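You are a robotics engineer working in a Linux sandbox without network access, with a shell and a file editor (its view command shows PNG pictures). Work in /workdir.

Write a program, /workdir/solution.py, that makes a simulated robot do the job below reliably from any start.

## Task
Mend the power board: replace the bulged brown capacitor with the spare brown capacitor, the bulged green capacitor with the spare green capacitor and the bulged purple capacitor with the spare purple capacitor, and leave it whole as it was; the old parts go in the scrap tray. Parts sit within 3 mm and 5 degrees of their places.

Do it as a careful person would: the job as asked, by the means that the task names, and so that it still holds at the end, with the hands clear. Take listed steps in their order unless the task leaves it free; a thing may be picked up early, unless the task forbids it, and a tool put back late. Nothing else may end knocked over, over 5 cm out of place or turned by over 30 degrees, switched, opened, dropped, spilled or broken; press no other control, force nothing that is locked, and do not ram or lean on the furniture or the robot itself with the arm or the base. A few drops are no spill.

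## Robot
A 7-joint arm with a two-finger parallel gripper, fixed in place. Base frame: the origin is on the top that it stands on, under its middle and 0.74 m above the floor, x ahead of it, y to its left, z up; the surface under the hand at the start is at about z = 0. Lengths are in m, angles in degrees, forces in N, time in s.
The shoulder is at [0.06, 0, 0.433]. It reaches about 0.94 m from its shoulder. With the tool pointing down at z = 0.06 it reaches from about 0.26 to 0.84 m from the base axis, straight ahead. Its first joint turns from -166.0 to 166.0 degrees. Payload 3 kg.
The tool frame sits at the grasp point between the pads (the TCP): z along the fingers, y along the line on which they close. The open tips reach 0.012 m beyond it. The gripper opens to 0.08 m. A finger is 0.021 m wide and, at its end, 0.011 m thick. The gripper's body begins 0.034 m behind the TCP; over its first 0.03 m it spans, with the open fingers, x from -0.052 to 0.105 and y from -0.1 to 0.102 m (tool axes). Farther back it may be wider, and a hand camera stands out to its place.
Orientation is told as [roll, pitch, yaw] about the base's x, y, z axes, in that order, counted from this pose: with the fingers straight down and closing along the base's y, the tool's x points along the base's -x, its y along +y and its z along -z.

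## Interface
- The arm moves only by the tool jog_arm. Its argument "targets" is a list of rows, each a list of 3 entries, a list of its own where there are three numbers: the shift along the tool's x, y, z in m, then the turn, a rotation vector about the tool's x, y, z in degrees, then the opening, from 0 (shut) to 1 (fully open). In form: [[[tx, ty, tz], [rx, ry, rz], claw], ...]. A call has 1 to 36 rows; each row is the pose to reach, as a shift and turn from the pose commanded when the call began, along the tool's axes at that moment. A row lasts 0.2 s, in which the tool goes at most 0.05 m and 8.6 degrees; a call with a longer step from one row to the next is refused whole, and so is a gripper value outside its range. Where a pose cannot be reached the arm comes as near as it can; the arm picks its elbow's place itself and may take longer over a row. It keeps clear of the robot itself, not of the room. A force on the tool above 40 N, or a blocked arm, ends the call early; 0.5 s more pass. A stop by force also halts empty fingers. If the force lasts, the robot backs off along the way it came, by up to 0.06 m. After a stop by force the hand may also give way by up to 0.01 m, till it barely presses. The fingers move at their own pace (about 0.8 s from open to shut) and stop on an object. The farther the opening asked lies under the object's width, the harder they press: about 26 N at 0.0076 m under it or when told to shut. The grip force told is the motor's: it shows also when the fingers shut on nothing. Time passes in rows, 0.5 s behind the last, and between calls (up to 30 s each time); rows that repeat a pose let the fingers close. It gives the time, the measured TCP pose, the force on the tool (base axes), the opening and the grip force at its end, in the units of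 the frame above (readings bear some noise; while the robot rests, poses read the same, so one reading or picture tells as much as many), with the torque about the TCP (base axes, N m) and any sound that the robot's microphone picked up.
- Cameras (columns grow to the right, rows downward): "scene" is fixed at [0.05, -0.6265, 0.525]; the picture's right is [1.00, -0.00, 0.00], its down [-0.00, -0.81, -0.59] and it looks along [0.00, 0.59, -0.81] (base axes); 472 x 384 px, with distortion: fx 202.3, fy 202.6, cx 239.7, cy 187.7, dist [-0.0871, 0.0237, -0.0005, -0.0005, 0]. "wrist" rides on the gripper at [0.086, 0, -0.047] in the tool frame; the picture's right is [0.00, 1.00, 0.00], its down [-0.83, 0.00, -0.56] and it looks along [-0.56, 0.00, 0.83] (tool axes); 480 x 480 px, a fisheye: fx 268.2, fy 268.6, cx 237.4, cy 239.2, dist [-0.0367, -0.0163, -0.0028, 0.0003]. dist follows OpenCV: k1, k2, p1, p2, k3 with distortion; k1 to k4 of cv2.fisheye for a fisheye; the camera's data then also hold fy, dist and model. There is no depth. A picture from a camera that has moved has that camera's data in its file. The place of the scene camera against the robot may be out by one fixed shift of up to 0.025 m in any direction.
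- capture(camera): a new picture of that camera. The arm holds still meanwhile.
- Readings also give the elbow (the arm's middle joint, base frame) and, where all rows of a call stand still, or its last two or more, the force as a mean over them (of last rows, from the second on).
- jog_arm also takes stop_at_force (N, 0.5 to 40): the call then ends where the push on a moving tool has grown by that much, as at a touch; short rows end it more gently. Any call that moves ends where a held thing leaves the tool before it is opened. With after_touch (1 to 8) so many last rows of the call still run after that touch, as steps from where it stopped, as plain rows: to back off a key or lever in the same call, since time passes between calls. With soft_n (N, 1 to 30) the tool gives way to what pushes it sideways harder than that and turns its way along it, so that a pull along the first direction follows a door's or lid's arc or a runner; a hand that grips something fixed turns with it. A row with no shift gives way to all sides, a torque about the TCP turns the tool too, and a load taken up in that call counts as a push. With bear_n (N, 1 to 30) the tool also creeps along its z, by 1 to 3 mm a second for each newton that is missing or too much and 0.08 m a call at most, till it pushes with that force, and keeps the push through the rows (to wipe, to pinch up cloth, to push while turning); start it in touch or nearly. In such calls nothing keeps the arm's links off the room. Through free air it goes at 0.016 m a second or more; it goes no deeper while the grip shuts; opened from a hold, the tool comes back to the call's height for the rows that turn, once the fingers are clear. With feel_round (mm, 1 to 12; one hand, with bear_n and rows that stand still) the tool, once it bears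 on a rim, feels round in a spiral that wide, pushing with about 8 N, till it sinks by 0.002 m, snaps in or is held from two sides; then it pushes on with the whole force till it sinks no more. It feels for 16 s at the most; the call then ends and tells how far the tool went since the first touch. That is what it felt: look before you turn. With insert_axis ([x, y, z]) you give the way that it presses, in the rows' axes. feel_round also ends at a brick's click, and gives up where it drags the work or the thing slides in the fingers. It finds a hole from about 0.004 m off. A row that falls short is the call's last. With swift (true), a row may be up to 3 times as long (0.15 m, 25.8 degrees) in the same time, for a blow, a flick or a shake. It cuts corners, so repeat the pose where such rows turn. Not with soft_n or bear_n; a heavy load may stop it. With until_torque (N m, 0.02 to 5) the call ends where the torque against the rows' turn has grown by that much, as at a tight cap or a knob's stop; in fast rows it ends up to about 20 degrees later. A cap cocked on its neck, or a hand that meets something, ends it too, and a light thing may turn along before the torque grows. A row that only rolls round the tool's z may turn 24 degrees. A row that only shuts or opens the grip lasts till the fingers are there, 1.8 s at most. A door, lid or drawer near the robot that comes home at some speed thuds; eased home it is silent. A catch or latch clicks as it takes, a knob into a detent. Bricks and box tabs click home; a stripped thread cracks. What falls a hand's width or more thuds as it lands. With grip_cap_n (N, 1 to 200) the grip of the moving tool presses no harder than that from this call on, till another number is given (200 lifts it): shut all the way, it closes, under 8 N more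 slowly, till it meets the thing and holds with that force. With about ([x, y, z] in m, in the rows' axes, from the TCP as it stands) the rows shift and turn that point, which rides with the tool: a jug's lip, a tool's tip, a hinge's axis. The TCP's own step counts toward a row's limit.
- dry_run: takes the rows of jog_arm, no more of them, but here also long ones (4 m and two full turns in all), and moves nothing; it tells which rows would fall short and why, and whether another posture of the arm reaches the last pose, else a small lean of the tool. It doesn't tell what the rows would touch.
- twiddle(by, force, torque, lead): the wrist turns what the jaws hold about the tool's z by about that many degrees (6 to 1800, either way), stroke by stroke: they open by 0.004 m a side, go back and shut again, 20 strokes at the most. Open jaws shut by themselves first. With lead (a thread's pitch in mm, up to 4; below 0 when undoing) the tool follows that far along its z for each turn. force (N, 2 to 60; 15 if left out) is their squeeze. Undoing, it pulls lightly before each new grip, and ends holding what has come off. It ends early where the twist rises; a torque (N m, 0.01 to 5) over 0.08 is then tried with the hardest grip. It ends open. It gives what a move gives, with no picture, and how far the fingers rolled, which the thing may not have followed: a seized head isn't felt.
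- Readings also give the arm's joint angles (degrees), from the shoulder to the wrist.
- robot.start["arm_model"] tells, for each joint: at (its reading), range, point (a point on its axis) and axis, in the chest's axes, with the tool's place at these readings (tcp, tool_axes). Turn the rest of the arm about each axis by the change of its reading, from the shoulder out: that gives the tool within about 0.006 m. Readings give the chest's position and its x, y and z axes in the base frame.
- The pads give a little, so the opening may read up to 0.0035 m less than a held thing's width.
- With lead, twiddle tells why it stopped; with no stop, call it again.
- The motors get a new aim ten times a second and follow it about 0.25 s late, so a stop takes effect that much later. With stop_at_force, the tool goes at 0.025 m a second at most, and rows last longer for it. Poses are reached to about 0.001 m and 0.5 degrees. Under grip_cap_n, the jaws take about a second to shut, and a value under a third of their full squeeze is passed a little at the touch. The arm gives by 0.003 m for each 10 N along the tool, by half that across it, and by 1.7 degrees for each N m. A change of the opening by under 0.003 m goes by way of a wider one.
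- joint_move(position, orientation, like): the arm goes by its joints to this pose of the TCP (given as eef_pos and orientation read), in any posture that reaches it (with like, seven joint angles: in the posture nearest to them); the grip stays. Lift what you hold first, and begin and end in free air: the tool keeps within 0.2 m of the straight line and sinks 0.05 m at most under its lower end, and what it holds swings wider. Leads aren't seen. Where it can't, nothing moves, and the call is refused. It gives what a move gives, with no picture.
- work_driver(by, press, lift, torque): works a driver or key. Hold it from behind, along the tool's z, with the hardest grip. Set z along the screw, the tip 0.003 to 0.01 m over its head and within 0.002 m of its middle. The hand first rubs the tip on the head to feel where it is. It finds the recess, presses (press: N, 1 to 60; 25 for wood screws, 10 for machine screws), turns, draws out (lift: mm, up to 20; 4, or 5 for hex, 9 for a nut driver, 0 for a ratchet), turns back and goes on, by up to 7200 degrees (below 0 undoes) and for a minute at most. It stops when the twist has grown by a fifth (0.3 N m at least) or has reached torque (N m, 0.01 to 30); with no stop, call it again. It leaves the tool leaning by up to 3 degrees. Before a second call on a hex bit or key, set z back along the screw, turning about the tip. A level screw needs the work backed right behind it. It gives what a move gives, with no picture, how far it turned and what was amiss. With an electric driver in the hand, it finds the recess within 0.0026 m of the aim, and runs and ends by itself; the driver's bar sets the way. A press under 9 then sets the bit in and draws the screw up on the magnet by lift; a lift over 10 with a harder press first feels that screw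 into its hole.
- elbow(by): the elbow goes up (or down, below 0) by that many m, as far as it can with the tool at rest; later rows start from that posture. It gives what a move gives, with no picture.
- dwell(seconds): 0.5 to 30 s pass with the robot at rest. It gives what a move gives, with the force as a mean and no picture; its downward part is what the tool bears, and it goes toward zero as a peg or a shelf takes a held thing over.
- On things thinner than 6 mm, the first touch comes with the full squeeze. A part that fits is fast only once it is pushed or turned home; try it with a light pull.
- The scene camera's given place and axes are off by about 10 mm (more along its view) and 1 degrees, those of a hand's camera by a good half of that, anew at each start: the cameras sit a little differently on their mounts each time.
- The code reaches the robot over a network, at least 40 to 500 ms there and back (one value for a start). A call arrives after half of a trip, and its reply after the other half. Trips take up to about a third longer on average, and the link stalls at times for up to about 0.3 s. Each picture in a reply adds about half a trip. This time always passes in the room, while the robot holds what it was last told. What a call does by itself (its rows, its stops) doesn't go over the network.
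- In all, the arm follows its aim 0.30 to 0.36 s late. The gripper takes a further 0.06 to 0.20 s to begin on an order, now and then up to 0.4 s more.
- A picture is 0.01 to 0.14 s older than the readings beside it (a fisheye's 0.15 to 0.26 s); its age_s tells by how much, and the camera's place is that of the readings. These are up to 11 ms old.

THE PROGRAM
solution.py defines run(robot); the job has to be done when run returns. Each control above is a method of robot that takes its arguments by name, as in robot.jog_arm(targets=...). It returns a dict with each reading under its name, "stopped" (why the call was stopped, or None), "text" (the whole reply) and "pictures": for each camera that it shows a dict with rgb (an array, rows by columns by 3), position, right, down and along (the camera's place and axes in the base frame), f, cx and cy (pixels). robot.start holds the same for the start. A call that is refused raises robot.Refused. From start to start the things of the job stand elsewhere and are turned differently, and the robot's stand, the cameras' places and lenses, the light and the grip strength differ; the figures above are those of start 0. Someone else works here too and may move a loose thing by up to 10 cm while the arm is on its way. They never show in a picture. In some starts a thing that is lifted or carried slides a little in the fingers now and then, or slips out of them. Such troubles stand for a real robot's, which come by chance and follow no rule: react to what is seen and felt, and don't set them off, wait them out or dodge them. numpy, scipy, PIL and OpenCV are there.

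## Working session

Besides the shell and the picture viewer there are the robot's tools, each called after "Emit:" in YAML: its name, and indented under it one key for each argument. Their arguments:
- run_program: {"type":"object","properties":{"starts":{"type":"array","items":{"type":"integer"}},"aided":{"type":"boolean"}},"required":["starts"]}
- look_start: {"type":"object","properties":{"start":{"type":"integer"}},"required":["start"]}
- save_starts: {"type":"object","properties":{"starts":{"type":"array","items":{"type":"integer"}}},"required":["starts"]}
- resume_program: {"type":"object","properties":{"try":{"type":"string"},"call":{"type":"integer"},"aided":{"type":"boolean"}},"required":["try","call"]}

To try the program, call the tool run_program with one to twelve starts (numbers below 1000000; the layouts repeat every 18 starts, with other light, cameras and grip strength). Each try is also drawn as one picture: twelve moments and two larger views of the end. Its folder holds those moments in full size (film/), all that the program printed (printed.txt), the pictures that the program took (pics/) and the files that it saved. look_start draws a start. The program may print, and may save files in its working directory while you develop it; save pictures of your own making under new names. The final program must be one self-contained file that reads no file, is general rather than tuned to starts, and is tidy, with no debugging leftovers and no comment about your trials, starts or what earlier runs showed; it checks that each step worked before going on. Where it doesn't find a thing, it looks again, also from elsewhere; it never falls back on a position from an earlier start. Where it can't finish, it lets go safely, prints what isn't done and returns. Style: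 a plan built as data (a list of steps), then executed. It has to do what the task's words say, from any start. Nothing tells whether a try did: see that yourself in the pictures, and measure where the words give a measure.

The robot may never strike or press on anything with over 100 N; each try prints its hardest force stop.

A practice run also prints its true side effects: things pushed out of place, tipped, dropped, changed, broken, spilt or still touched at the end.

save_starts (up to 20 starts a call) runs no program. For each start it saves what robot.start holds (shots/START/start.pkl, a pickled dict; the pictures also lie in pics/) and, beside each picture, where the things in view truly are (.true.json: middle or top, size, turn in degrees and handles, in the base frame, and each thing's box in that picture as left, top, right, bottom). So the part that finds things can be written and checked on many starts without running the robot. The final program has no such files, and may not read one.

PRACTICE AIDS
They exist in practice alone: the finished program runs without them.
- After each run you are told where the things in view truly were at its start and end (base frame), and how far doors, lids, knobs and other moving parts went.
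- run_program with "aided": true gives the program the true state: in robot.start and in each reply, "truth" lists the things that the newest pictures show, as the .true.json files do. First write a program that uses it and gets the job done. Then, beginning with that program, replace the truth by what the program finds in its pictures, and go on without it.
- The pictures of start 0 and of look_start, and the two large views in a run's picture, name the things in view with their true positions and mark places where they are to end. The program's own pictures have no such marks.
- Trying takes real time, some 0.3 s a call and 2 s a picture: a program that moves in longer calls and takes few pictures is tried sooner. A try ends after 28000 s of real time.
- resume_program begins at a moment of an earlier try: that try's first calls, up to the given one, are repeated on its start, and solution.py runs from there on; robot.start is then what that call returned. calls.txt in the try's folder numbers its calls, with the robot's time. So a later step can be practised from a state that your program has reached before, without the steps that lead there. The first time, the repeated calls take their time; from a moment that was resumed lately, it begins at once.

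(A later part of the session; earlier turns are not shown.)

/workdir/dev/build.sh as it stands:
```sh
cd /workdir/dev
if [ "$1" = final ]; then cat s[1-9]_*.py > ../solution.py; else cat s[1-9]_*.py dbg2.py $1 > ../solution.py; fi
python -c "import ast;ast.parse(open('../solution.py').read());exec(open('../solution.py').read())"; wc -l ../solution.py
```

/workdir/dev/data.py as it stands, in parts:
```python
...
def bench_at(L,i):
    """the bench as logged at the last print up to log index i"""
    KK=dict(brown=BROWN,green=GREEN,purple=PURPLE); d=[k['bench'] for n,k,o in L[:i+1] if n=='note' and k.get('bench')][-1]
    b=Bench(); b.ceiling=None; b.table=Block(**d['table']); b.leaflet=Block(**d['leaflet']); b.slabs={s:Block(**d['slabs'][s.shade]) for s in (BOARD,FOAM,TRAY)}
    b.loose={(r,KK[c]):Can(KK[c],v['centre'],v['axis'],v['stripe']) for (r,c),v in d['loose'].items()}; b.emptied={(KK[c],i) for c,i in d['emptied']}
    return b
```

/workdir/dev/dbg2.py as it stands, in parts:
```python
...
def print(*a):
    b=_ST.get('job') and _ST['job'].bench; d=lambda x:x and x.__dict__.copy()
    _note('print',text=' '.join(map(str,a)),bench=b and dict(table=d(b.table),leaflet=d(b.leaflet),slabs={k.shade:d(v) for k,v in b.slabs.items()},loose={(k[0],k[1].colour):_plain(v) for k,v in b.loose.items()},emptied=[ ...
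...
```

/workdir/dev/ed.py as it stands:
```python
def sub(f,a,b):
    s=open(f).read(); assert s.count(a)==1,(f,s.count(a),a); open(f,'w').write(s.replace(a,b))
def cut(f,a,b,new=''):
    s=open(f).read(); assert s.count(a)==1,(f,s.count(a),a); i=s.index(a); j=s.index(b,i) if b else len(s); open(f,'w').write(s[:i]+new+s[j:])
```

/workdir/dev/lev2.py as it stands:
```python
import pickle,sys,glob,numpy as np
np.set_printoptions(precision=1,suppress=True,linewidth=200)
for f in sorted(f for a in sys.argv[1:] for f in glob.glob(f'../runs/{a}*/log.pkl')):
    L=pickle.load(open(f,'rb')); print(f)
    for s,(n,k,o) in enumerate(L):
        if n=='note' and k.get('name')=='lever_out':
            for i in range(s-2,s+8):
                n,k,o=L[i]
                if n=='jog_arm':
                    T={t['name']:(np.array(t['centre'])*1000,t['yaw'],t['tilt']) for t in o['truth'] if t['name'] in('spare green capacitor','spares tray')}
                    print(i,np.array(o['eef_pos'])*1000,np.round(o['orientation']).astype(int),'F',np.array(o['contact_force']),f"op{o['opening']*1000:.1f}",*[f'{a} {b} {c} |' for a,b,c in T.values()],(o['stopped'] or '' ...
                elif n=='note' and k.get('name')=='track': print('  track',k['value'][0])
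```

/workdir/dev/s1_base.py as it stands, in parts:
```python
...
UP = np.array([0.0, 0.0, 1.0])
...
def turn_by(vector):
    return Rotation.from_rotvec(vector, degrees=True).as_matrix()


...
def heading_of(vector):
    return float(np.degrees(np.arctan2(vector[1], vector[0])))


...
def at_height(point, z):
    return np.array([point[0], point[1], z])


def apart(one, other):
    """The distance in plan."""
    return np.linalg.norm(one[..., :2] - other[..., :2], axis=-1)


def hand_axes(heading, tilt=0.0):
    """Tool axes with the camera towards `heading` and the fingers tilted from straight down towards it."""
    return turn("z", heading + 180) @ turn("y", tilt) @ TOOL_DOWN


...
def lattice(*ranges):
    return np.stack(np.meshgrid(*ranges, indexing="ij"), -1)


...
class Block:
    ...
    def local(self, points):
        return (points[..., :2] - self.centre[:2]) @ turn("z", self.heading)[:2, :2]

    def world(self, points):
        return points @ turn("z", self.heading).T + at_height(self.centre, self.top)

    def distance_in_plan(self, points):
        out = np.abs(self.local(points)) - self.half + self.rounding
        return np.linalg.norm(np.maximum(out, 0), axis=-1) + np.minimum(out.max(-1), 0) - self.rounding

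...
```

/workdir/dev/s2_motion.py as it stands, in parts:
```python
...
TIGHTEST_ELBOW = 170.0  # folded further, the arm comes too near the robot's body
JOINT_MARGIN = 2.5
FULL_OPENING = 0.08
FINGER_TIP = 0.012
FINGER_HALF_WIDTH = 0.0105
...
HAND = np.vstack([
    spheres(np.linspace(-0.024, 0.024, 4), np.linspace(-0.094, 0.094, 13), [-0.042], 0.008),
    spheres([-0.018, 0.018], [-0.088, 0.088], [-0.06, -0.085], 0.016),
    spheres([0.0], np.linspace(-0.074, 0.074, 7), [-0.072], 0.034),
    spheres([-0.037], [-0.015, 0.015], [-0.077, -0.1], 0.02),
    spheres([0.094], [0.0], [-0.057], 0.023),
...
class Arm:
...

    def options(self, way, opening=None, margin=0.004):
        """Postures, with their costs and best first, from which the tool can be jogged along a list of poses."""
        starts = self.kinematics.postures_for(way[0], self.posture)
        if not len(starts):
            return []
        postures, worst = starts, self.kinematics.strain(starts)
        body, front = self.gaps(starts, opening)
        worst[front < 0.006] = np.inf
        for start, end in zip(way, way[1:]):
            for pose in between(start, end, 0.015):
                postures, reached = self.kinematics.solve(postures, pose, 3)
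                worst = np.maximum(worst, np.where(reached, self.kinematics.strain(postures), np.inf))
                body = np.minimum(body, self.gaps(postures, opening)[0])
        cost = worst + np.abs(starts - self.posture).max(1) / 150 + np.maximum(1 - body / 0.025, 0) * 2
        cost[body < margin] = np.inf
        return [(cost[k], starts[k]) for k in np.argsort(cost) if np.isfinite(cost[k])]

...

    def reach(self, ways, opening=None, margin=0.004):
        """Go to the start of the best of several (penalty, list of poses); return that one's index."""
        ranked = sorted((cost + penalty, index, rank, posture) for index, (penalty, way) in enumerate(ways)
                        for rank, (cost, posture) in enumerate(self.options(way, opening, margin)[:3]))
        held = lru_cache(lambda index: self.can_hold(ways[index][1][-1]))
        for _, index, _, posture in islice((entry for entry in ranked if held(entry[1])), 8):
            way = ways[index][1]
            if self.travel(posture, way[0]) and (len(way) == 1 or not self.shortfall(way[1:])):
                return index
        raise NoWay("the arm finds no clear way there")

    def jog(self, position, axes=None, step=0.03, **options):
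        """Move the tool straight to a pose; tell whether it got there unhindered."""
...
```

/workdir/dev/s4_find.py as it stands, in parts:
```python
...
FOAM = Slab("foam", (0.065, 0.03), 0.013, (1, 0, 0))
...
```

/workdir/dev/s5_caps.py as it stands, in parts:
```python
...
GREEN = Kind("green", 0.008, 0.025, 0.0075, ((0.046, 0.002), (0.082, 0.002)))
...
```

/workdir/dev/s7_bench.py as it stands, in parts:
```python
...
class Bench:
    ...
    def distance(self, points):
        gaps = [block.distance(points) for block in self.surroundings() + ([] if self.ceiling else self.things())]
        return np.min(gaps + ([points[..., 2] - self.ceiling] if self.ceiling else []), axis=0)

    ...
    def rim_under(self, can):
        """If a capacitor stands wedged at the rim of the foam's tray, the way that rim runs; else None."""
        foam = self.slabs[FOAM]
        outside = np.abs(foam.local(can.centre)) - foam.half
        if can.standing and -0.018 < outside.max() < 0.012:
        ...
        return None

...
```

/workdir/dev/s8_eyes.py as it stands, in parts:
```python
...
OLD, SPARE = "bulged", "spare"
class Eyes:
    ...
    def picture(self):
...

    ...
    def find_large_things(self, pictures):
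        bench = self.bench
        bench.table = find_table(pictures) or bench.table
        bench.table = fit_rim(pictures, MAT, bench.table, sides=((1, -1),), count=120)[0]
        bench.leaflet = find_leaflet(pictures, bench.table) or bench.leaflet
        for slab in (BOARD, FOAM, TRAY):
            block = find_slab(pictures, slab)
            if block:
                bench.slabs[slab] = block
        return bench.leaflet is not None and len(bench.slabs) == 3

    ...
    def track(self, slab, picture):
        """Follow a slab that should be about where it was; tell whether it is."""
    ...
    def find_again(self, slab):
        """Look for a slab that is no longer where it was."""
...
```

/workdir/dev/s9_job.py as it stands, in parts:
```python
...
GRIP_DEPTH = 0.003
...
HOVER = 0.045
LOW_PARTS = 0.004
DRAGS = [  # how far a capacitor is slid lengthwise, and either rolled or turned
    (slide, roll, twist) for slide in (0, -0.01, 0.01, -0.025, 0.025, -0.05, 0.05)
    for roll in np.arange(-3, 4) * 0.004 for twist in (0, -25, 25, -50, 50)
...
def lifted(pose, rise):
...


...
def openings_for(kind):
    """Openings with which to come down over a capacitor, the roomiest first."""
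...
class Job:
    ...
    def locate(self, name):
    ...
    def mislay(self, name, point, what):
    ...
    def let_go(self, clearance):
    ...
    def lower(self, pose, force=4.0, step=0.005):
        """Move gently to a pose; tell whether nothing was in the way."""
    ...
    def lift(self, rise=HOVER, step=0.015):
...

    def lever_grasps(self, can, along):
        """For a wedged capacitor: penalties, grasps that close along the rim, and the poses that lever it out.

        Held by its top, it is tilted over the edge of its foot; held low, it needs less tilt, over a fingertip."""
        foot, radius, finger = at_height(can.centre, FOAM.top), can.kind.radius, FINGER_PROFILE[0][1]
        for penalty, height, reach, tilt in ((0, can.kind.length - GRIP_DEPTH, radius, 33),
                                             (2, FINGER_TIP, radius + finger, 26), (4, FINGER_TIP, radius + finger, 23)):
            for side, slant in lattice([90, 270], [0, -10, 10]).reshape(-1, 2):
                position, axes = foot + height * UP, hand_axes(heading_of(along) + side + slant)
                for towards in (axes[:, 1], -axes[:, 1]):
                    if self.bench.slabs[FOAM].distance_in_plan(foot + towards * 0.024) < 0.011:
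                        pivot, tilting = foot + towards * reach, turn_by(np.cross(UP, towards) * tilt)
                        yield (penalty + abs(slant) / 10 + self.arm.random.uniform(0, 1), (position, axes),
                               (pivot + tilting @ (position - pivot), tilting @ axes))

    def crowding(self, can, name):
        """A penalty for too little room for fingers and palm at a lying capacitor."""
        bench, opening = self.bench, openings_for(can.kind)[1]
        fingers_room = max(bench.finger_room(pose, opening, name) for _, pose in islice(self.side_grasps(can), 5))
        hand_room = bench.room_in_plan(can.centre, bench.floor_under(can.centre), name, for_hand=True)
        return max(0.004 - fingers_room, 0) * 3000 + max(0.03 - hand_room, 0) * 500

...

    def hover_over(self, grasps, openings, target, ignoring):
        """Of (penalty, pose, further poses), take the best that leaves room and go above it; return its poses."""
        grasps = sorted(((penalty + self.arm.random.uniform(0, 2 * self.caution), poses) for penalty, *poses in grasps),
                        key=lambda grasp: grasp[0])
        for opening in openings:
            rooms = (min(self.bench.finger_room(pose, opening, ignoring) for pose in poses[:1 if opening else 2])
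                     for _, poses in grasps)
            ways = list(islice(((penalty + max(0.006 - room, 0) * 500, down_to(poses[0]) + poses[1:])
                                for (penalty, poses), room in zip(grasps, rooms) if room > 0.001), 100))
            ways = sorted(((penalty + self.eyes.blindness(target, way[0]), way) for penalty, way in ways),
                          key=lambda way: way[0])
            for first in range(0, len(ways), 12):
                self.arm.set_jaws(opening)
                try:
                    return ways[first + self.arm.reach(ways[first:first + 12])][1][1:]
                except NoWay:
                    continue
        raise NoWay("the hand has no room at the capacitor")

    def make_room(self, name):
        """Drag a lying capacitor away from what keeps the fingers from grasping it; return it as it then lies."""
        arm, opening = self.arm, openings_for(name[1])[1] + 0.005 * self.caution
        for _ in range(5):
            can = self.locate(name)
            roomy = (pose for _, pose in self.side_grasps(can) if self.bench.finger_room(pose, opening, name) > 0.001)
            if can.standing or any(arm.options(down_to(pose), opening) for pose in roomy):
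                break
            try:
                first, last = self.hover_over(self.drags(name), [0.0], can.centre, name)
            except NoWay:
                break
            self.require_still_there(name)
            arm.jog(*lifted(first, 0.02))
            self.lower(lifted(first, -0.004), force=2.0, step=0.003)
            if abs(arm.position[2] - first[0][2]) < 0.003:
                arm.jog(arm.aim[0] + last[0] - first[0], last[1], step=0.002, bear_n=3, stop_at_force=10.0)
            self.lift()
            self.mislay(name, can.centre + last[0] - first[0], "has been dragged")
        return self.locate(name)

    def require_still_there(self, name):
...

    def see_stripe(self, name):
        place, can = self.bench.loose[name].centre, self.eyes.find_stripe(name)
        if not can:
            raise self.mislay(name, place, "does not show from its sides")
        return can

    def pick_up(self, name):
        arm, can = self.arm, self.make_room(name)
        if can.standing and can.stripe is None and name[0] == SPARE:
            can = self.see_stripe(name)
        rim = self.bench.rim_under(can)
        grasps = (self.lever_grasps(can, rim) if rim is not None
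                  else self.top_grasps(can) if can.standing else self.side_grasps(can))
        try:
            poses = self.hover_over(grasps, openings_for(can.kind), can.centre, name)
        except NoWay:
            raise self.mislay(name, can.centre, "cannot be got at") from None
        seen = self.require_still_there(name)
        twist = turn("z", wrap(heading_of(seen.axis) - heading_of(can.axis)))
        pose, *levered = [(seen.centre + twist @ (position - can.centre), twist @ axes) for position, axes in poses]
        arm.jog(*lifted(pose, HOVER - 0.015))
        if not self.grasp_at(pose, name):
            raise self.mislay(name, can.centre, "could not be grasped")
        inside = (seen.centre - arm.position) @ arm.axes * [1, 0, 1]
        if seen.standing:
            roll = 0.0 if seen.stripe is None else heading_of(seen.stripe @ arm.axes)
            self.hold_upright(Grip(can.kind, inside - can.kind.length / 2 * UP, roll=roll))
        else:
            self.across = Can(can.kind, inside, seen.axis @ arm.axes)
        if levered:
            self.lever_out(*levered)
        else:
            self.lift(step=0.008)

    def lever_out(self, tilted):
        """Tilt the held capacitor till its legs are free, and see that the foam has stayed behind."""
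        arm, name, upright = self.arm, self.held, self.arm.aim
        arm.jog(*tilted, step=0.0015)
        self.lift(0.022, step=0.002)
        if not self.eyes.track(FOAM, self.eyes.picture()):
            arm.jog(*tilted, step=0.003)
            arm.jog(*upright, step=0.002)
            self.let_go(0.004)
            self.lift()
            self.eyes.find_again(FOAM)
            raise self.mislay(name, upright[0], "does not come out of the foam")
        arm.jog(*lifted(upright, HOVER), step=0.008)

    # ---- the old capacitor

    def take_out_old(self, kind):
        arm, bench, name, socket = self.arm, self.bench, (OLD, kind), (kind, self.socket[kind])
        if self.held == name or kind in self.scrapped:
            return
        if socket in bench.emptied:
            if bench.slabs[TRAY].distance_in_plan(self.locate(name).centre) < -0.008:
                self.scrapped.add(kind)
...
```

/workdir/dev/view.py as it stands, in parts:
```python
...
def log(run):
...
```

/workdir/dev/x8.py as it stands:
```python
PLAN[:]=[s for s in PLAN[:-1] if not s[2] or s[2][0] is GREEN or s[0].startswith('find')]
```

Emit:
run_program:
  starts: [4149,4152,4167,4170,4188]
  aided: true

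```text
start 4149: the program ran to its end; ended at 146 s after 102 calls; force stops 0; side effects: none; picture: runs/059_start4149/film.png
truly, at the start (base frame, m): dead power board middle [0.3, 0.088, 0.031], turned -4.0 degrees; spare brown capacitor middle [0.506, 0.004, 0.009], turned -36.0 degrees; spare green capacitor middle [0.576, 0.041, 0.023], turned -70.0 degrees; spare purple capacitor middle [0.457, -0.017, 0.006], turned -90.0 degrees; bulged brown capacitor middle [0.267, 0.054, 0.045], turned -4.0 degrees; bulged green capacitor middle [0.346, 0.086, 0.041], turned -4.0 degrees; bulged purple capacitor middle [0.377, 0.046, 0.039], turned -4.0 degrees; scrap top [0.525, 0.175, 0.004], turned 0.0 degrees; spares tray middle [0.607, 0.006, 0.007], turned 2.0 degrees
truly, at the end (base frame, m): dead power board middle [0.3, 0.088, 0.031], turned -4.0 degrees; spare brown capacitor middle [0.506, 0.004, 0.009], turned -36.0 degrees; spare green capacitor middle [0.576, 0.039, 0.024], turned -1.0 degrees; spare purple capacitor middle [0.457, -0.017, 0.006], turned -90.0 degrees; bulged brown capacitor middle [0.267, 0.054, 0.045], turned -4.0 degrees; bulged green capacitor middle [0.346, 0.086, 0.041], turned -4.0 degrees; bulged purple capacitor middle [0.377, 0.046, 0.039], turned -4.0 degrees; scrap top [0.525, 0.175, 0.004], turned 0.0 degrees; spares tray middle [0.62, 0.024, 0.007], turned 29.0 degrees; scrap tray middle [0.525, 0.175, 0.014], turned 0.0 degrees; repair leaflet middle [0.481, 0.37, 0.133], turned -5.0 degrees; yellow screen cloth middle [0.949, 0.051, 0.019]; dusting brush middle [0.73, 0.383, 0.065], turned 180.0 degrees; screen spray middle [0.8, 0.383, 0.062], turned 0.0 degrees
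6 of 6 cpu 13 MB 257 []

start 4152: the program ran to its end; ended at 127 s after 107 calls; force stops 0; side effects: none; picture: runs/059_start4152/film.png
truly, at the start (base frame, m): dead power board middle [0.276, -0.156, 0.031], turned -77.0 degrees; spare brown capacitor middle [0.419, -0.527, 0.009], turned 133.0 degrees; spare green capacitor middle [0.382, -0.328, 0.023], turned -107.0 degrees; spare purple capacitor middle [0.43, -0.353, 0.006], turned -4.0 degrees; bulged brown capacitor middle [0.234, -0.135, 0.045], turned -77.0 degrees; bulged green capacitor middle [0.289, -0.2, 0.041], turned -77.0 degrees; bulged purple capacitor middle [0.259, -0.242, 0.039], turned -77.0 degrees; scrap top [0.517, -0.274, 0.004], turned -32.0 degrees; spares tray middle [0.395, -0.39, 0.007], turned -45.0 degrees
truly, at the end (base frame, m): dead power board middle [0.276, -0.156, 0.031], turned -77.0 degrees; spare brown capacitor middle [0.419, -0.527, 0.009], turned 133.0 degrees; spare green capacitor middle [0.381, -0.328, 0.023], turned -178.0 degrees; spare purple capacitor middle [0.448, -0.347, 0.006], turned -174.0 degrees; bulged brown capacitor middle [0.234, -0.135, 0.045], turned -77.0 degrees; bulged green capacitor middle [0.289, -0.2, 0.041], turned -77.0 degrees; bulged purple capacitor middle [0.259, -0.242, 0.039], turned -77.0 degrees; scrap top [0.517, -0.274, 0.004], turned -32.0 degrees; spares tray middle [0.408, -0.38, 0.007], turned -27.0 degrees; scrap tray middle [0.517, -0.274, 0.014], turned -32.0 degrees; repair leaflet middle [0.618, -0.059, 0.133], turned -53.0 degrees; dust blower middle [0.741, -0.298, 0.059], turned 135.0 degrees; swab tube middle [0.791, -0.348, 0.047], turned -45.0 degrees; dusting brush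 middle [0.787, -0.245, 0.065], turned 135.0 degrees
6 of 6 cpu 11 MB 255 []

start 4167: the program ran to its end; ended at 110 s after 94 calls; force stops 0; side effects: none; picture: runs/059_start4167/film.png
truly, at the start (base frame, m): dead power board middle [0.3, 0.088, 0.031], turned -4.0 degrees; spare brown capacitor middle [0.506, 0.004, 0.009], turned -36.0 degrees; spare green capacitor middle [0.576, 0.04, 0.023], turned -70.0 degrees; spare purple capacitor middle [0.457, -0.018, 0.006], turned -90.0 degrees; bulged brown capacitor middle [0.268, 0.054, 0.045], turned -4.0 degrees; bulged green capacitor middle [0.346, 0.086, 0.041], turned -4.0 degrees; bulged purple capacitor middle [0.377, 0.046, 0.039], turned -4.0 degrees; scrap top [0.525, 0.175, 0.004], turned 0.0 degrees; spares tray middle [0.607, 0.006, 0.007], turned 2.0 degrees
truly, at the end (base frame, m): dead power board middle [0.3, 0.088, 0.031], turned -4.0 degrees; spare brown capacitor middle [0.506, 0.004, 0.009], turned -36.0 degrees; spare green capacitor middle [0.577, 0.038, 0.024], turned -138.0 degrees; spare purple capacitor middle [0.457, -0.018, 0.006], turned -90.0 degrees; bulged brown capacitor middle [0.268, 0.054, 0.045], turned -4.0 degrees; bulged green capacitor middle [0.346, 0.086, 0.041], turned -4.0 degrees; bulged purple capacitor middle [0.377, 0.046, 0.039], turned -4.0 degrees; scrap top [0.525, 0.175, 0.004], turned 0.0 degrees; spares tray middle [0.608, 0.01, 0.007], turned 12.0 degrees; scrap tray middle [0.525, 0.175, 0.014], turned 0.0 degrees; dust blower middle [0.735, 0.313, 0.059], turned 180.0 degrees; repair leaflet middle [0.481, 0.37, 0.133], turned -5.0 degrees; swab tube middle [0.805, 0.313, 0.047], turned 0.0 degrees; yellow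 screen cloth middle [0.949, 0.051, 0.019]; dusting brush middle [0.73, 0.383, 0.065], turned 180.0 degrees; screen spray middle [0.8, 0.383, 0.062], turned 0.0 degrees
6 of 6 cpu 11 MB 253 []

start 4170: the program ran to its end; ended at 130 s after 104 calls; force stops 0; side effects: rc new green is still touched; picture: runs/059_start4170/film.png
truly, at the start (base frame, m): dead power board middle [0.276, -0.156, 0.031], turned -77.0 degrees; spare brown capacitor middle [0.419, -0.527, 0.009], turned 133.0 degrees; spare green capacitor middle [0.382, -0.328, 0.023], turned -107.0 degrees; spare purple capacitor middle [0.43, -0.353, 0.006], turned -4.0 degrees; bulged brown capacitor middle [0.234, -0.135, 0.045], turned -77.0 degrees; bulged green capacitor middle [0.289, -0.2, 0.041], turned -77.0 degrees; bulged purple capacitor middle [0.259, -0.242, 0.039], turned -77.0 degrees; scrap top [0.517, -0.274, 0.004], turned -32.0 degrees; spares tray middle [0.395, -0.39, 0.007], turned -45.0 degrees; scrap tray middle [0.517, -0.274, 0.014], turned -32.0 degrees
truly, at the end (base frame, m): dead power board middle [0.276, -0.156, 0.031], turned -77.0 degrees; spare brown capacitor middle [0.419, -0.527, 0.009], turned 133.0 degrees; spare green capacitor middle [0.382, -0.329, 0.025], turned -36.0 degrees; spare purple capacitor middle [0.465, -0.32, 0.006], turned -151.0 degrees; bulged brown capacitor middle [0.234, -0.135, 0.045], turned -77.0 degrees; bulged green capacitor middle [0.289, -0.2, 0.041], turned -77.0 degrees; bulged purple capacitor middle [0.259, -0.242, 0.039], turned -77.0 degrees; scrap top [0.517, -0.274, 0.004], turned -32.0 degrees; spares tray middle [0.432, -0.369, 0.007], turned -6.0 degrees; scrap tray middle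 [0.517, -0.274, 0.014], turned -32.0 degrees; repair leaflet middle [0.618, -0.059, 0.133], turned -53.0 degrees; dust blower middle [0.741, -0.298, 0.059], turned 135.0 degrees; orange plug middle [0.385, 0.079, 0.009], turned -45.0 degrees; swab tube middle [0.791, -0.348, 0.047], turned -45.0 degrees; dusting brush middle [0.787, -0.245, 0.065], turned 135.0 degrees; red plug middle [0.36, 0.104, 0.009], turned -45.0 degrees
6 of 6 cpu 12 MB 256 []

start 4188: the program ran to its end; ended at 119 s after 103 calls; force stops 0; side effects: none; picture: runs/059_start4188/film.png
truly, at the start (base frame, m): dead power board middle [0.276, -0.156, 0.031], turned -77.0 degrees; spare brown capacitor middle [0.419, -0.527, 0.009], turned 133.0 degrees; spare green capacitor middle [0.382, -0.328, 0.023], turned -107.0 degrees; spare purple capacitor middle [0.43, -0.353, 0.006], turned -4.0 degrees; bulged brown capacitor middle [0.234, -0.135, 0.045], turned -77.0 degrees; bulged green capacitor middle [0.289, -0.2, 0.041], turned -77.0 degrees; bulged purple capacitor middle [0.259, -0.242, 0.039], turned -77.0 degrees; scrap top [0.517, -0.274, 0.004], turned -32.0 degrees; scrap tray middle [0.517, -0.274, 0.014], turned -32.0 degrees; spares tray middle [0.395, -0.39, 0.007], turned -45.0 degrees; repair leaflet middle [0.618, -0.059, 0.133], turned -53.0 degrees; dust blower middle [0.741, -0.298, 0.059], turned 135.0 degrees; orange plug middle [0.385, 0.079, 0.009], turned -45.0 degrees; dusting brush middle [0.787, -0.245, 0.065], turned 135.0 degrees; swab tube middle [0.791, -0.348, 0.047], turned -45.0 degrees
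truly, at the end (base frame, m): dead power board middle [0.276, -0.156, 0.031], turned -77.0 degrees; spare brown capacitor middle [0.419, -0.527, 0.009], turned 133.0 degrees; spare green capacitor middle [0.381, -0.331, 0.023], turned -44.0 degrees; spare purple capacitor middle [0.451, -0.33, 0.007], turned -155.0 degrees; bulged brown capacitor middle [0.234, -0.135, 0.045], turned -77.0 degrees; bulged green capacitor middle [0.289, -0.2, 0.041], turned -77.0 degrees; bulged purple capacitor middle [0.259, -0.242, 0.039], turned -77.0 degrees; spares tray middle [0.424, -0.377, 0.007], turned -14.0 degrees; scrap tray middle [0.517, -0.274, 0.014], turned -32.0 degrees; repair leaflet middle [0.618, -0.059, 0.133], turned -53.0 degrees; dust blower middle [0.741, -0.298, 0.059], turned 135.0 degrees; orange plug middle [0.385, 0.079, 0.009], turned -45.0 degrees; swab tube middle [0.791, -0.348, 0.047], turned -45.0 degrees; dusting brush middle [0.787, -0.245, 0.065], turned 135.0 degrees; red plug middle [0.36, 0.104, 0.009], turned -45.0 degrees
6 of 6 cpu 12 MB 255 []
```

```bash
cd /workdir/dev; python lev2.py 059
```

```text
../runs/059_start4149/log.pkl
168 [576.7  40.6  32.9] [  0   0 120] F [ 0.4  0.8 -0.7] op24.2 [576.  41.  23.] -70.0 1 | [607.   6.   7.] 2.0 0 | 
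169 [576.6  40.5  32.8] [  0   0 120] F [-0.1 -0.3 -0.2] op15.0 [577.  41.  23.] -70.0 1 | [607.   6.   7.] 1.0 0 | 
171 [577.5  40.4  32.8] [  0   0 120] F [-2.6 -0.4 11.5] op15.0 [577.  41.  22.] -70.0 1 | [608.   6.   7.] 1.0 0 | 
172 [578.1  40.9  32.7] [   0    0 -170] F [-1.6  1.  12.1] op15.0 [578.  41.  22.] -3.0 1 | [621.  24.   7.] 25.0 0 | 
173 [577.   40.   44.8] [   0    0 -170] F [ 0.  -0.2 -1.7] op15.0 [577.  40.  35.] -2.0 0 | [620.  24.  17.] 27.0 3 | 
  track False
../runs/059_start4152/log.pkl
166 [ 382.  -326.4   31.5] [  0   0 150] F [-0.4  0.6  0.1] op24.4 [ 382. -328.   23.] -107.0 5 | [ 395. -390.    7.] -45.0 0 | 
167 [ 382.  -326.4   31.4] [  0   0 150] F [0.8 0.2 0.7] op14.8 [ 383. -327.   23.] -108.0 5 | [ 395. -390.    7.] -45.0 0 | 
169 [ 382.3 -326.8   31.2] [  0   0 150] F [-1.5  2.9 10.4] op14.8 [ 383. -327.   23.] -108.0 5 | [ 395. -390.    7.] -46.0 0 | 
170 [ 384.1 -327.9   30.8] [-1  0 80] F [ 4.  -1.2 11. ] op14.7 [ 384. -329.   23.] -178.0 5 | [ 391. -389.    9.] -47.0 3 | 
171 [ 381.9 -327.4   44.6] [ 0  0 80] F [ 0.2  0.2 -0.1] op14.7 [ 382. -328.   36.] -178.0 5 | [ 402. -384.   17.] -34.0 8 | 
  track False
../runs/059_start4167/log.pkl
155 [576.1  40.8  32. ] [   0    0 -180] F [ 0.4 -0.7  0.3] op24.6 [576.  40.  23.] -70.0 1 | [607.   6.   7.] 2.0 0 | 
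156 [576.1  40.8  32. ] [   0    0 -180] F [-0.3  0.5 -0.2] op14.6 [577.  41.  23.] -70.0 1 | [607.   6.   7.] 1.0 0 | 
158 [576.8  40.8  31.9] [  0   0 180] F [-1.2 -0.8  9.7] op14.6 [577.  41.  22.] -70.0 1 | [608.   6.   7.] 1.0 0 | 
159 [579.1  41.5  31.7] [  0   0 110] F [2.7 0.6 9.4] op14.6 [579.  41.  22.] -140.0 0 | [605.   7.   7.] 0.0 0 | 
160 [576.3  41.2  44.4] [  0   0 110] F [-0.3  0.2 -0.3] op14.6 [576.  41.  35.] -140.0 1 | [606.  12.  15.] 11.0 7 | 
  track False
../runs/059_start4170/log.pkl
165 [ 381.7 -326.    32. ] [ 0  0 90] F [-0.2  0.6  0.4] op24.1 [ 382. -328.   23.] -107.0 5 | [ 395. -390.    7.] -45.0 0 | 
166 [ 381.2 -326.4   31.8] [ 0  0 90] F [ 0.5 -0.7 -0.1] op15.1 [ 381. -328.   23.] -106.0 5 | [ 394. -391.    7.] -44.0 1 | 
168 [ 381.8 -326.7   31.5] [ 0  0 90] F [ 0.1  0.6 10.3] op15.0 [ 382. -329.   23.] -106.0 5 | [ 395. -391.    7.] -44.0 1 | 
169 [ 382.3 -326.9   31.6] [  0   0 160] F [ 0.6 -0.1  8.7] op15.0 [ 384. -327.   23.] -37.0 4 | [ 433. -369.    7.] -8.0 0 | 
170 [ 381.2 -326.    45.4] [  0   0 160] F [ 0.  -0.5 -1.7] op15.0 [ 383. -326.   37.] -37.0 4 | [ 432. -367.   16.] -8.0 4 | 
  track False
../runs/059_start4188/log.pkl
164 [ 381.3 -326.3   32.3] [ 0  0 90] F [ 0.6 -0.9  0.4] op23.9 [ 382. -328.   23.] -107.0 5 | [ 395. -390.    7.] -45.0 0 | 
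165 [ 381.3 -326.2   32.2] [ 0  0 90] F [ 0.6  0.7 -0.3] op14.7 [ 381. -328.   23.] -109.0 4 | [ 394. -391.    7.] -44.0 1 | 
167 [ 381.7 -326.7   31.6] [ 0  0 90] F [-1.7  2.  10.1] op14.7 [ 382. -329.   23.] -109.0 4 | [ 394. -391.    7.] -44.0 1 | 
168 [ 382.1 -327.7   31.5] [  0   0 160] F [1.9 0.3 9.2] op14.8 [ 384. -328.   23.] -45.0 4 | [ 426. -377.    7.] -17.0 0 | 
169 [ 382.1 -326.5   44.5] [  0   0 160] F [ 0.2 -1.  -0.5] op14.8 [ 384. -327.   36.] -45.0 3 | [ 426. -375.   15.] -16.0 4 | 
  track False
```

```bash
cd /workdir/dev; cat > t1.py <<'EOF'
from data import *
for run in ('057_start4062/','057_start4041/'):
    L=log(run); i=[i for i,(n,k,o) in enumerate(L) if n=='note' and k.get('name')=='lever_out'][0]
    b=bench_at(L,i); can=b.loose[SPARE,GREEN]; along=b.rim_under(can); foot=at_height(can.centre,FOAM.top)
    print(run,b.slabs[FOAM].local(can.centre))
    for tilt in (31,33,35):
      for side,slant in lattice([90],[-20,-15,-10,-5,0,5,10,15,20]).reshape(-1,2):
        position,axes=foot+0.022*UP,hand_axes(heading_of(along)+side+slant)
        for towards in (axes[:,1],-axes[:,1]):
            if b.slabs[FOAM].distance_in_plan(foot+towards*0.024)<0.016 and towards@(b.slabs[FOAM].world(np.zeros(3))-foot)>0:
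                pivot,t=foot+towards*0.008,turn_by(np.cross(UP,towards)*tilt)
                p,a=pivot+t@(position-pivot),t@axes
                c=p+HAND[:,:3]@a.T
                print(tilt,slant,'foam d %.1f'%(1000*b.slabs[FOAM].distance_in_plan(foot+towards*0.024)),'gap %.1f'%(1000*(b.distance(c)-HAND[:,3]).min()),end=' | ')
      print()
EOF
python t1.py
```

```text
057_start4062/ [ 0.056 -0.035]
31 -20 foam d -3.2 gap 2.6 | 31 -15 foam d -1.2 gap 2.6 | 31 -10 foam d 0.9 gap 2.6 | 31 -5 foam d 3.0 gap 2.6 | 31 0 foam d 5.1 gap 2.6 | 31 5 foam d 7.1 gap 2.6 | 31 10 foam d 9.2 gap 2.6 | 31 15 foam d 11.3 gap 7.7 | 31 20 foam d 13.3 gap 14.8 | 
33 -20 foam d -3.2 gap -1.2 | 33 -15 foam d -1.2 gap -1.2 | 33 -10 foam d 0.9 gap -1.2 | 33 -5 foam d 3.0 gap -1.2 | 33 0 foam d 5.1 gap -1.2 | 33 5 foam d 7.1 gap -1.2 | 33 10 foam d 9.2 gap -1.0 | 33 15 foam d 11.3 gap 5.5 | 33 20 foam d 13.3 gap 11.8 | 
35 -20 foam d -3.2 gap -4.9 | 35 -15 foam d -1.2 gap -4.9 | 35 -10 foam d 0.9 gap -4.9 | 35 -5 foam d 3.0 gap -4.9 | 35 0 foam d 5.1 gap -4.9 | 35 5 foam d 7.1 gap -4.9 | 35 10 foam d 9.2 gap -4.6 | 35 15 foam d 11.3 gap 3.3 | 35 20 foam d 13.3 gap 8.1 | 
057_start4041/ [-0.031  0.035]
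31 -20 foam d -3.3 gap 3.3 | 31 -15 foam d -1.3 gap 5.9 | 31 -10 foam d 0.7 gap 9.0 | 31 -5 foam d 2.8 gap 10.9 | 31 0 foam d 4.9 gap 11.5 | 31 5 foam d 7.0 gap 12.1 | 31 10 foam d 9.1 gap 12.4 | 31 15 foam d 11.1 gap 14.0 | 31 20 foam d 13.1 gap 15.6 | 
33 -20 foam d -3.3 gap 0.1 | 33 -15 foam d -1.3 gap 3.6 | 33 -10 foam d 0.7 gap 7.2 | 33 -5 foam d 2.8 gap 7.8 | 33 0 foam d 4.9 gap 8.6 | 33 5 foam d 7.0 gap 9.3 | 33 10 foam d 9.1 gap 9.8 | 33 15 foam d 11.1 gap 11.6 | 33 20 foam d 13.1 gap 11.8 | 
35 -20 foam d -3.3 gap -2.5 | 35 -15 foam d -1.3 gap 2.0 | 35 -10 foam d 0.7 gap 4.1 | 35 -5 foam d 2.8 gap 4.8 | 35 0 foam d 4.9 gap 5.9 | 35 5 foam d 7.0 gap 6.8 | 35 10 foam d 9.1 gap 7.3 | 35 15 foam d 11.1 gap 8.1 | 35 20 foam d 13.1 gap 8.1 | 
```

```bash
cd /workdir/dev; cat > e1.py <<'EOF'
from ed import *
f='s9_job.py'
cut(f,'''    def lever_grasps(self, can, along):''','''    def crowding(self''','''    def lever_grasps(self, can, along):
        """For a wedged capacitor: penalties, grasps that close along the rim, and the poses that tilt it out."""
        foot, radius = at_height(can.centre, FOAM.top), can.kind.radius
        for side, slant in lattice([90, 270], [0, -10, 10]).reshape(-1, 2):
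            position, axes = foot + (can.kind.length - GRIP_DEPTH) * UP, hand_axes(heading_of(along) + side + slant)
            for towards in (axes[:, 1], -axes[:, 1]):
                if self.bench.slabs[FOAM].distance_in_plan(foot + towards * 0.024) < 0.011:
                    for penalty, tilt in ((0, 33), (6, 27)):
                        pivot, tilting = foot + towards * radius, turn_by(np.cross(UP, towards) * tilt)
                        yield (penalty + abs(slant) / 10 + self.arm.random.uniform(0, 1), (position, axes),
                               (pivot + tilting @ (position - pivot), tilting @ axes))

''')
sub(f,'def hover_over(self, grasps, openings, target, ignoring):','def hover_over(self, grasps, openings, target, ignoring, margin=MARGIN):')
sub(f,'self.arm.reach(ways[first:first + 12])','self.arm.reach(ways[first:first + 12], margin=margin)')
sub(f,'poses = self.hover_over(grasps, openings_for(can.kind), can.centre, name)','poses = self.hover_over(grasps, openings_for(can.kind), can.centre, name, MARGIN if rim is None else BRUSH)')
sub(f,'LOW_PARTS = 0.004\n','LOW_PARTS = 0.004\nBRUSH = -0.002  # a margin with which the palm may brush the foam\n')
sub(f,'''            raise self.mislay(name, can.centre, "could not be grasped")
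        inside''','''            self.lift()
            self.find_neighbours(name)
            raise self.mislay(name, can.centre, "could not be grasped")
        inside''')
sub(f,'''    def see_stripe(self, name):''','''    def find_neighbours(self, name):
        """Find anew the loose capacitors that may have come to lie in the way at this one."""
        bench = self.bench
        for other, can in list(bench.loose.items()):
            if other != name and other[0] == SPARE and apart(can.centre, bench.loose[name].centre) < 0.16:
                self.mislay(other, can.centre, "may have moved")
                self.locate(other)

    def see_stripe(self, name):''')
cut(f,'''        arm.jog(*tilted, step=0.0015)
''','''    # ---- the old capacitor''','''        arm.jog(*tilted, step=0.0015)
        for pose, step in ((lifted(tilted, 0.022), 0.002), (lifted(upright, HOVER), 0.008)):
            arm.jog(*pose, step=step)
            if not self.eyes.track(FOAM, self.eyes.picture()):
                self.lower(tilted, force=6.0, step=0.003)
                self.lower(upright, force=6.0, step=0.002)
                self.let_go(0.004)
                self.lift()
                self.eyes.find_again(FOAM)
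                self.find_neighbours(name, upright[0])
                raise self.mislay(name, upright[0], "does not come out of the foam")

''')
sub(f,'self.find_neighbours(name)\n','self.find_neighbours(name, can.centre)\n')
sub(f,'def find_neighbours(self, name):','def find_neighbours(self, name, place):')
sub(f,'''        bench = self.bench
        for other, can in list(bench.loose.items()):
            if other != name and other[0] == SPARE and apart(can.centre, bench.loose[name].centre) < 0.16:''','''        for other, can in list(self.bench.loose.items()):
            if other != name and other[0] == SPARE and apart(can.centre, place) < 0.14:''')
sub(f,'Find anew the loose capacitors that may have come to lie in the way at this one.','Find anew the other spares, if they are near enough to have come to lie in the way at a place.')
g='s2_motion.py'
sub(g,'JOINT_MARGIN = 2.5\n','JOINT_MARGIN = 2.5\nMARGIN = 0.004\n')
sub(g,'def options(self, way, opening=None, margin=0.004)','def options(self, way, opening=None, margin=MARGIN)')
sub(g,'def reach(self, ways, opening=None, margin=0.004)','def reach(self, ways, opening=None, margin=MARGIN)')
EOF
cat ed.py; python e1.py; sh build.sh x8.py; awk 'length>120{print FILENAME": "FNR}' s[1-9]_*.py; grep -n "def lever_out" -A18 s9_job.py
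```

```text
def sub(f,a,b):
    s=open(f).read(); assert s.count(a)==1,(f,s.count(a),a); open(f,'w').write(s.replace(a,b))
def cut(f,a,b,new=''):
    s=open(f).read(); assert s.count(a)==1,(f,s.count(a),a); i=s.index(a); j=s.index(b,i) if b else len(s); open(f,'w').write(s[:i]+new+s[j:])
2086 ../solution.py
311:    def lever_out(self, tilted):
312-        """Tilt the held capacitor till its legs are free, and see that the foam has stayed behind."""
313-        arm, name, upright = self.arm, self.held, self.arm.aim
314-        arm.jog(*tilted, step=0.0015)
315-        for pose, step in ((lifted(tilted, 0.022), 0.002), (lifted(upright, HOVER), 0.008)):
316-            arm.jog(*pose, step=step)
317-            if not self.eyes.track(FOAM, self.eyes.picture()):
318-                self.lower(tilted, force=6.0, step=0.003)
319-                self.lower(upright, force=6.0, step=0.002)
320-                self.let_go(0.004)
321-                self.lift()
322-                self.eyes.find_again(FOAM)
323-                self.find_neighbours(name, upright[0])
324-                raise self.mislay(name, upright[0], "does not come out of the foam")
325-
326-    # ---- the old capacitor
327-
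328-    def take_out_old(self, kind):
329-        arm, bench, name, socket = self.arm, self.bench, (OLD, kind), (kind, self.socket[kind])
```

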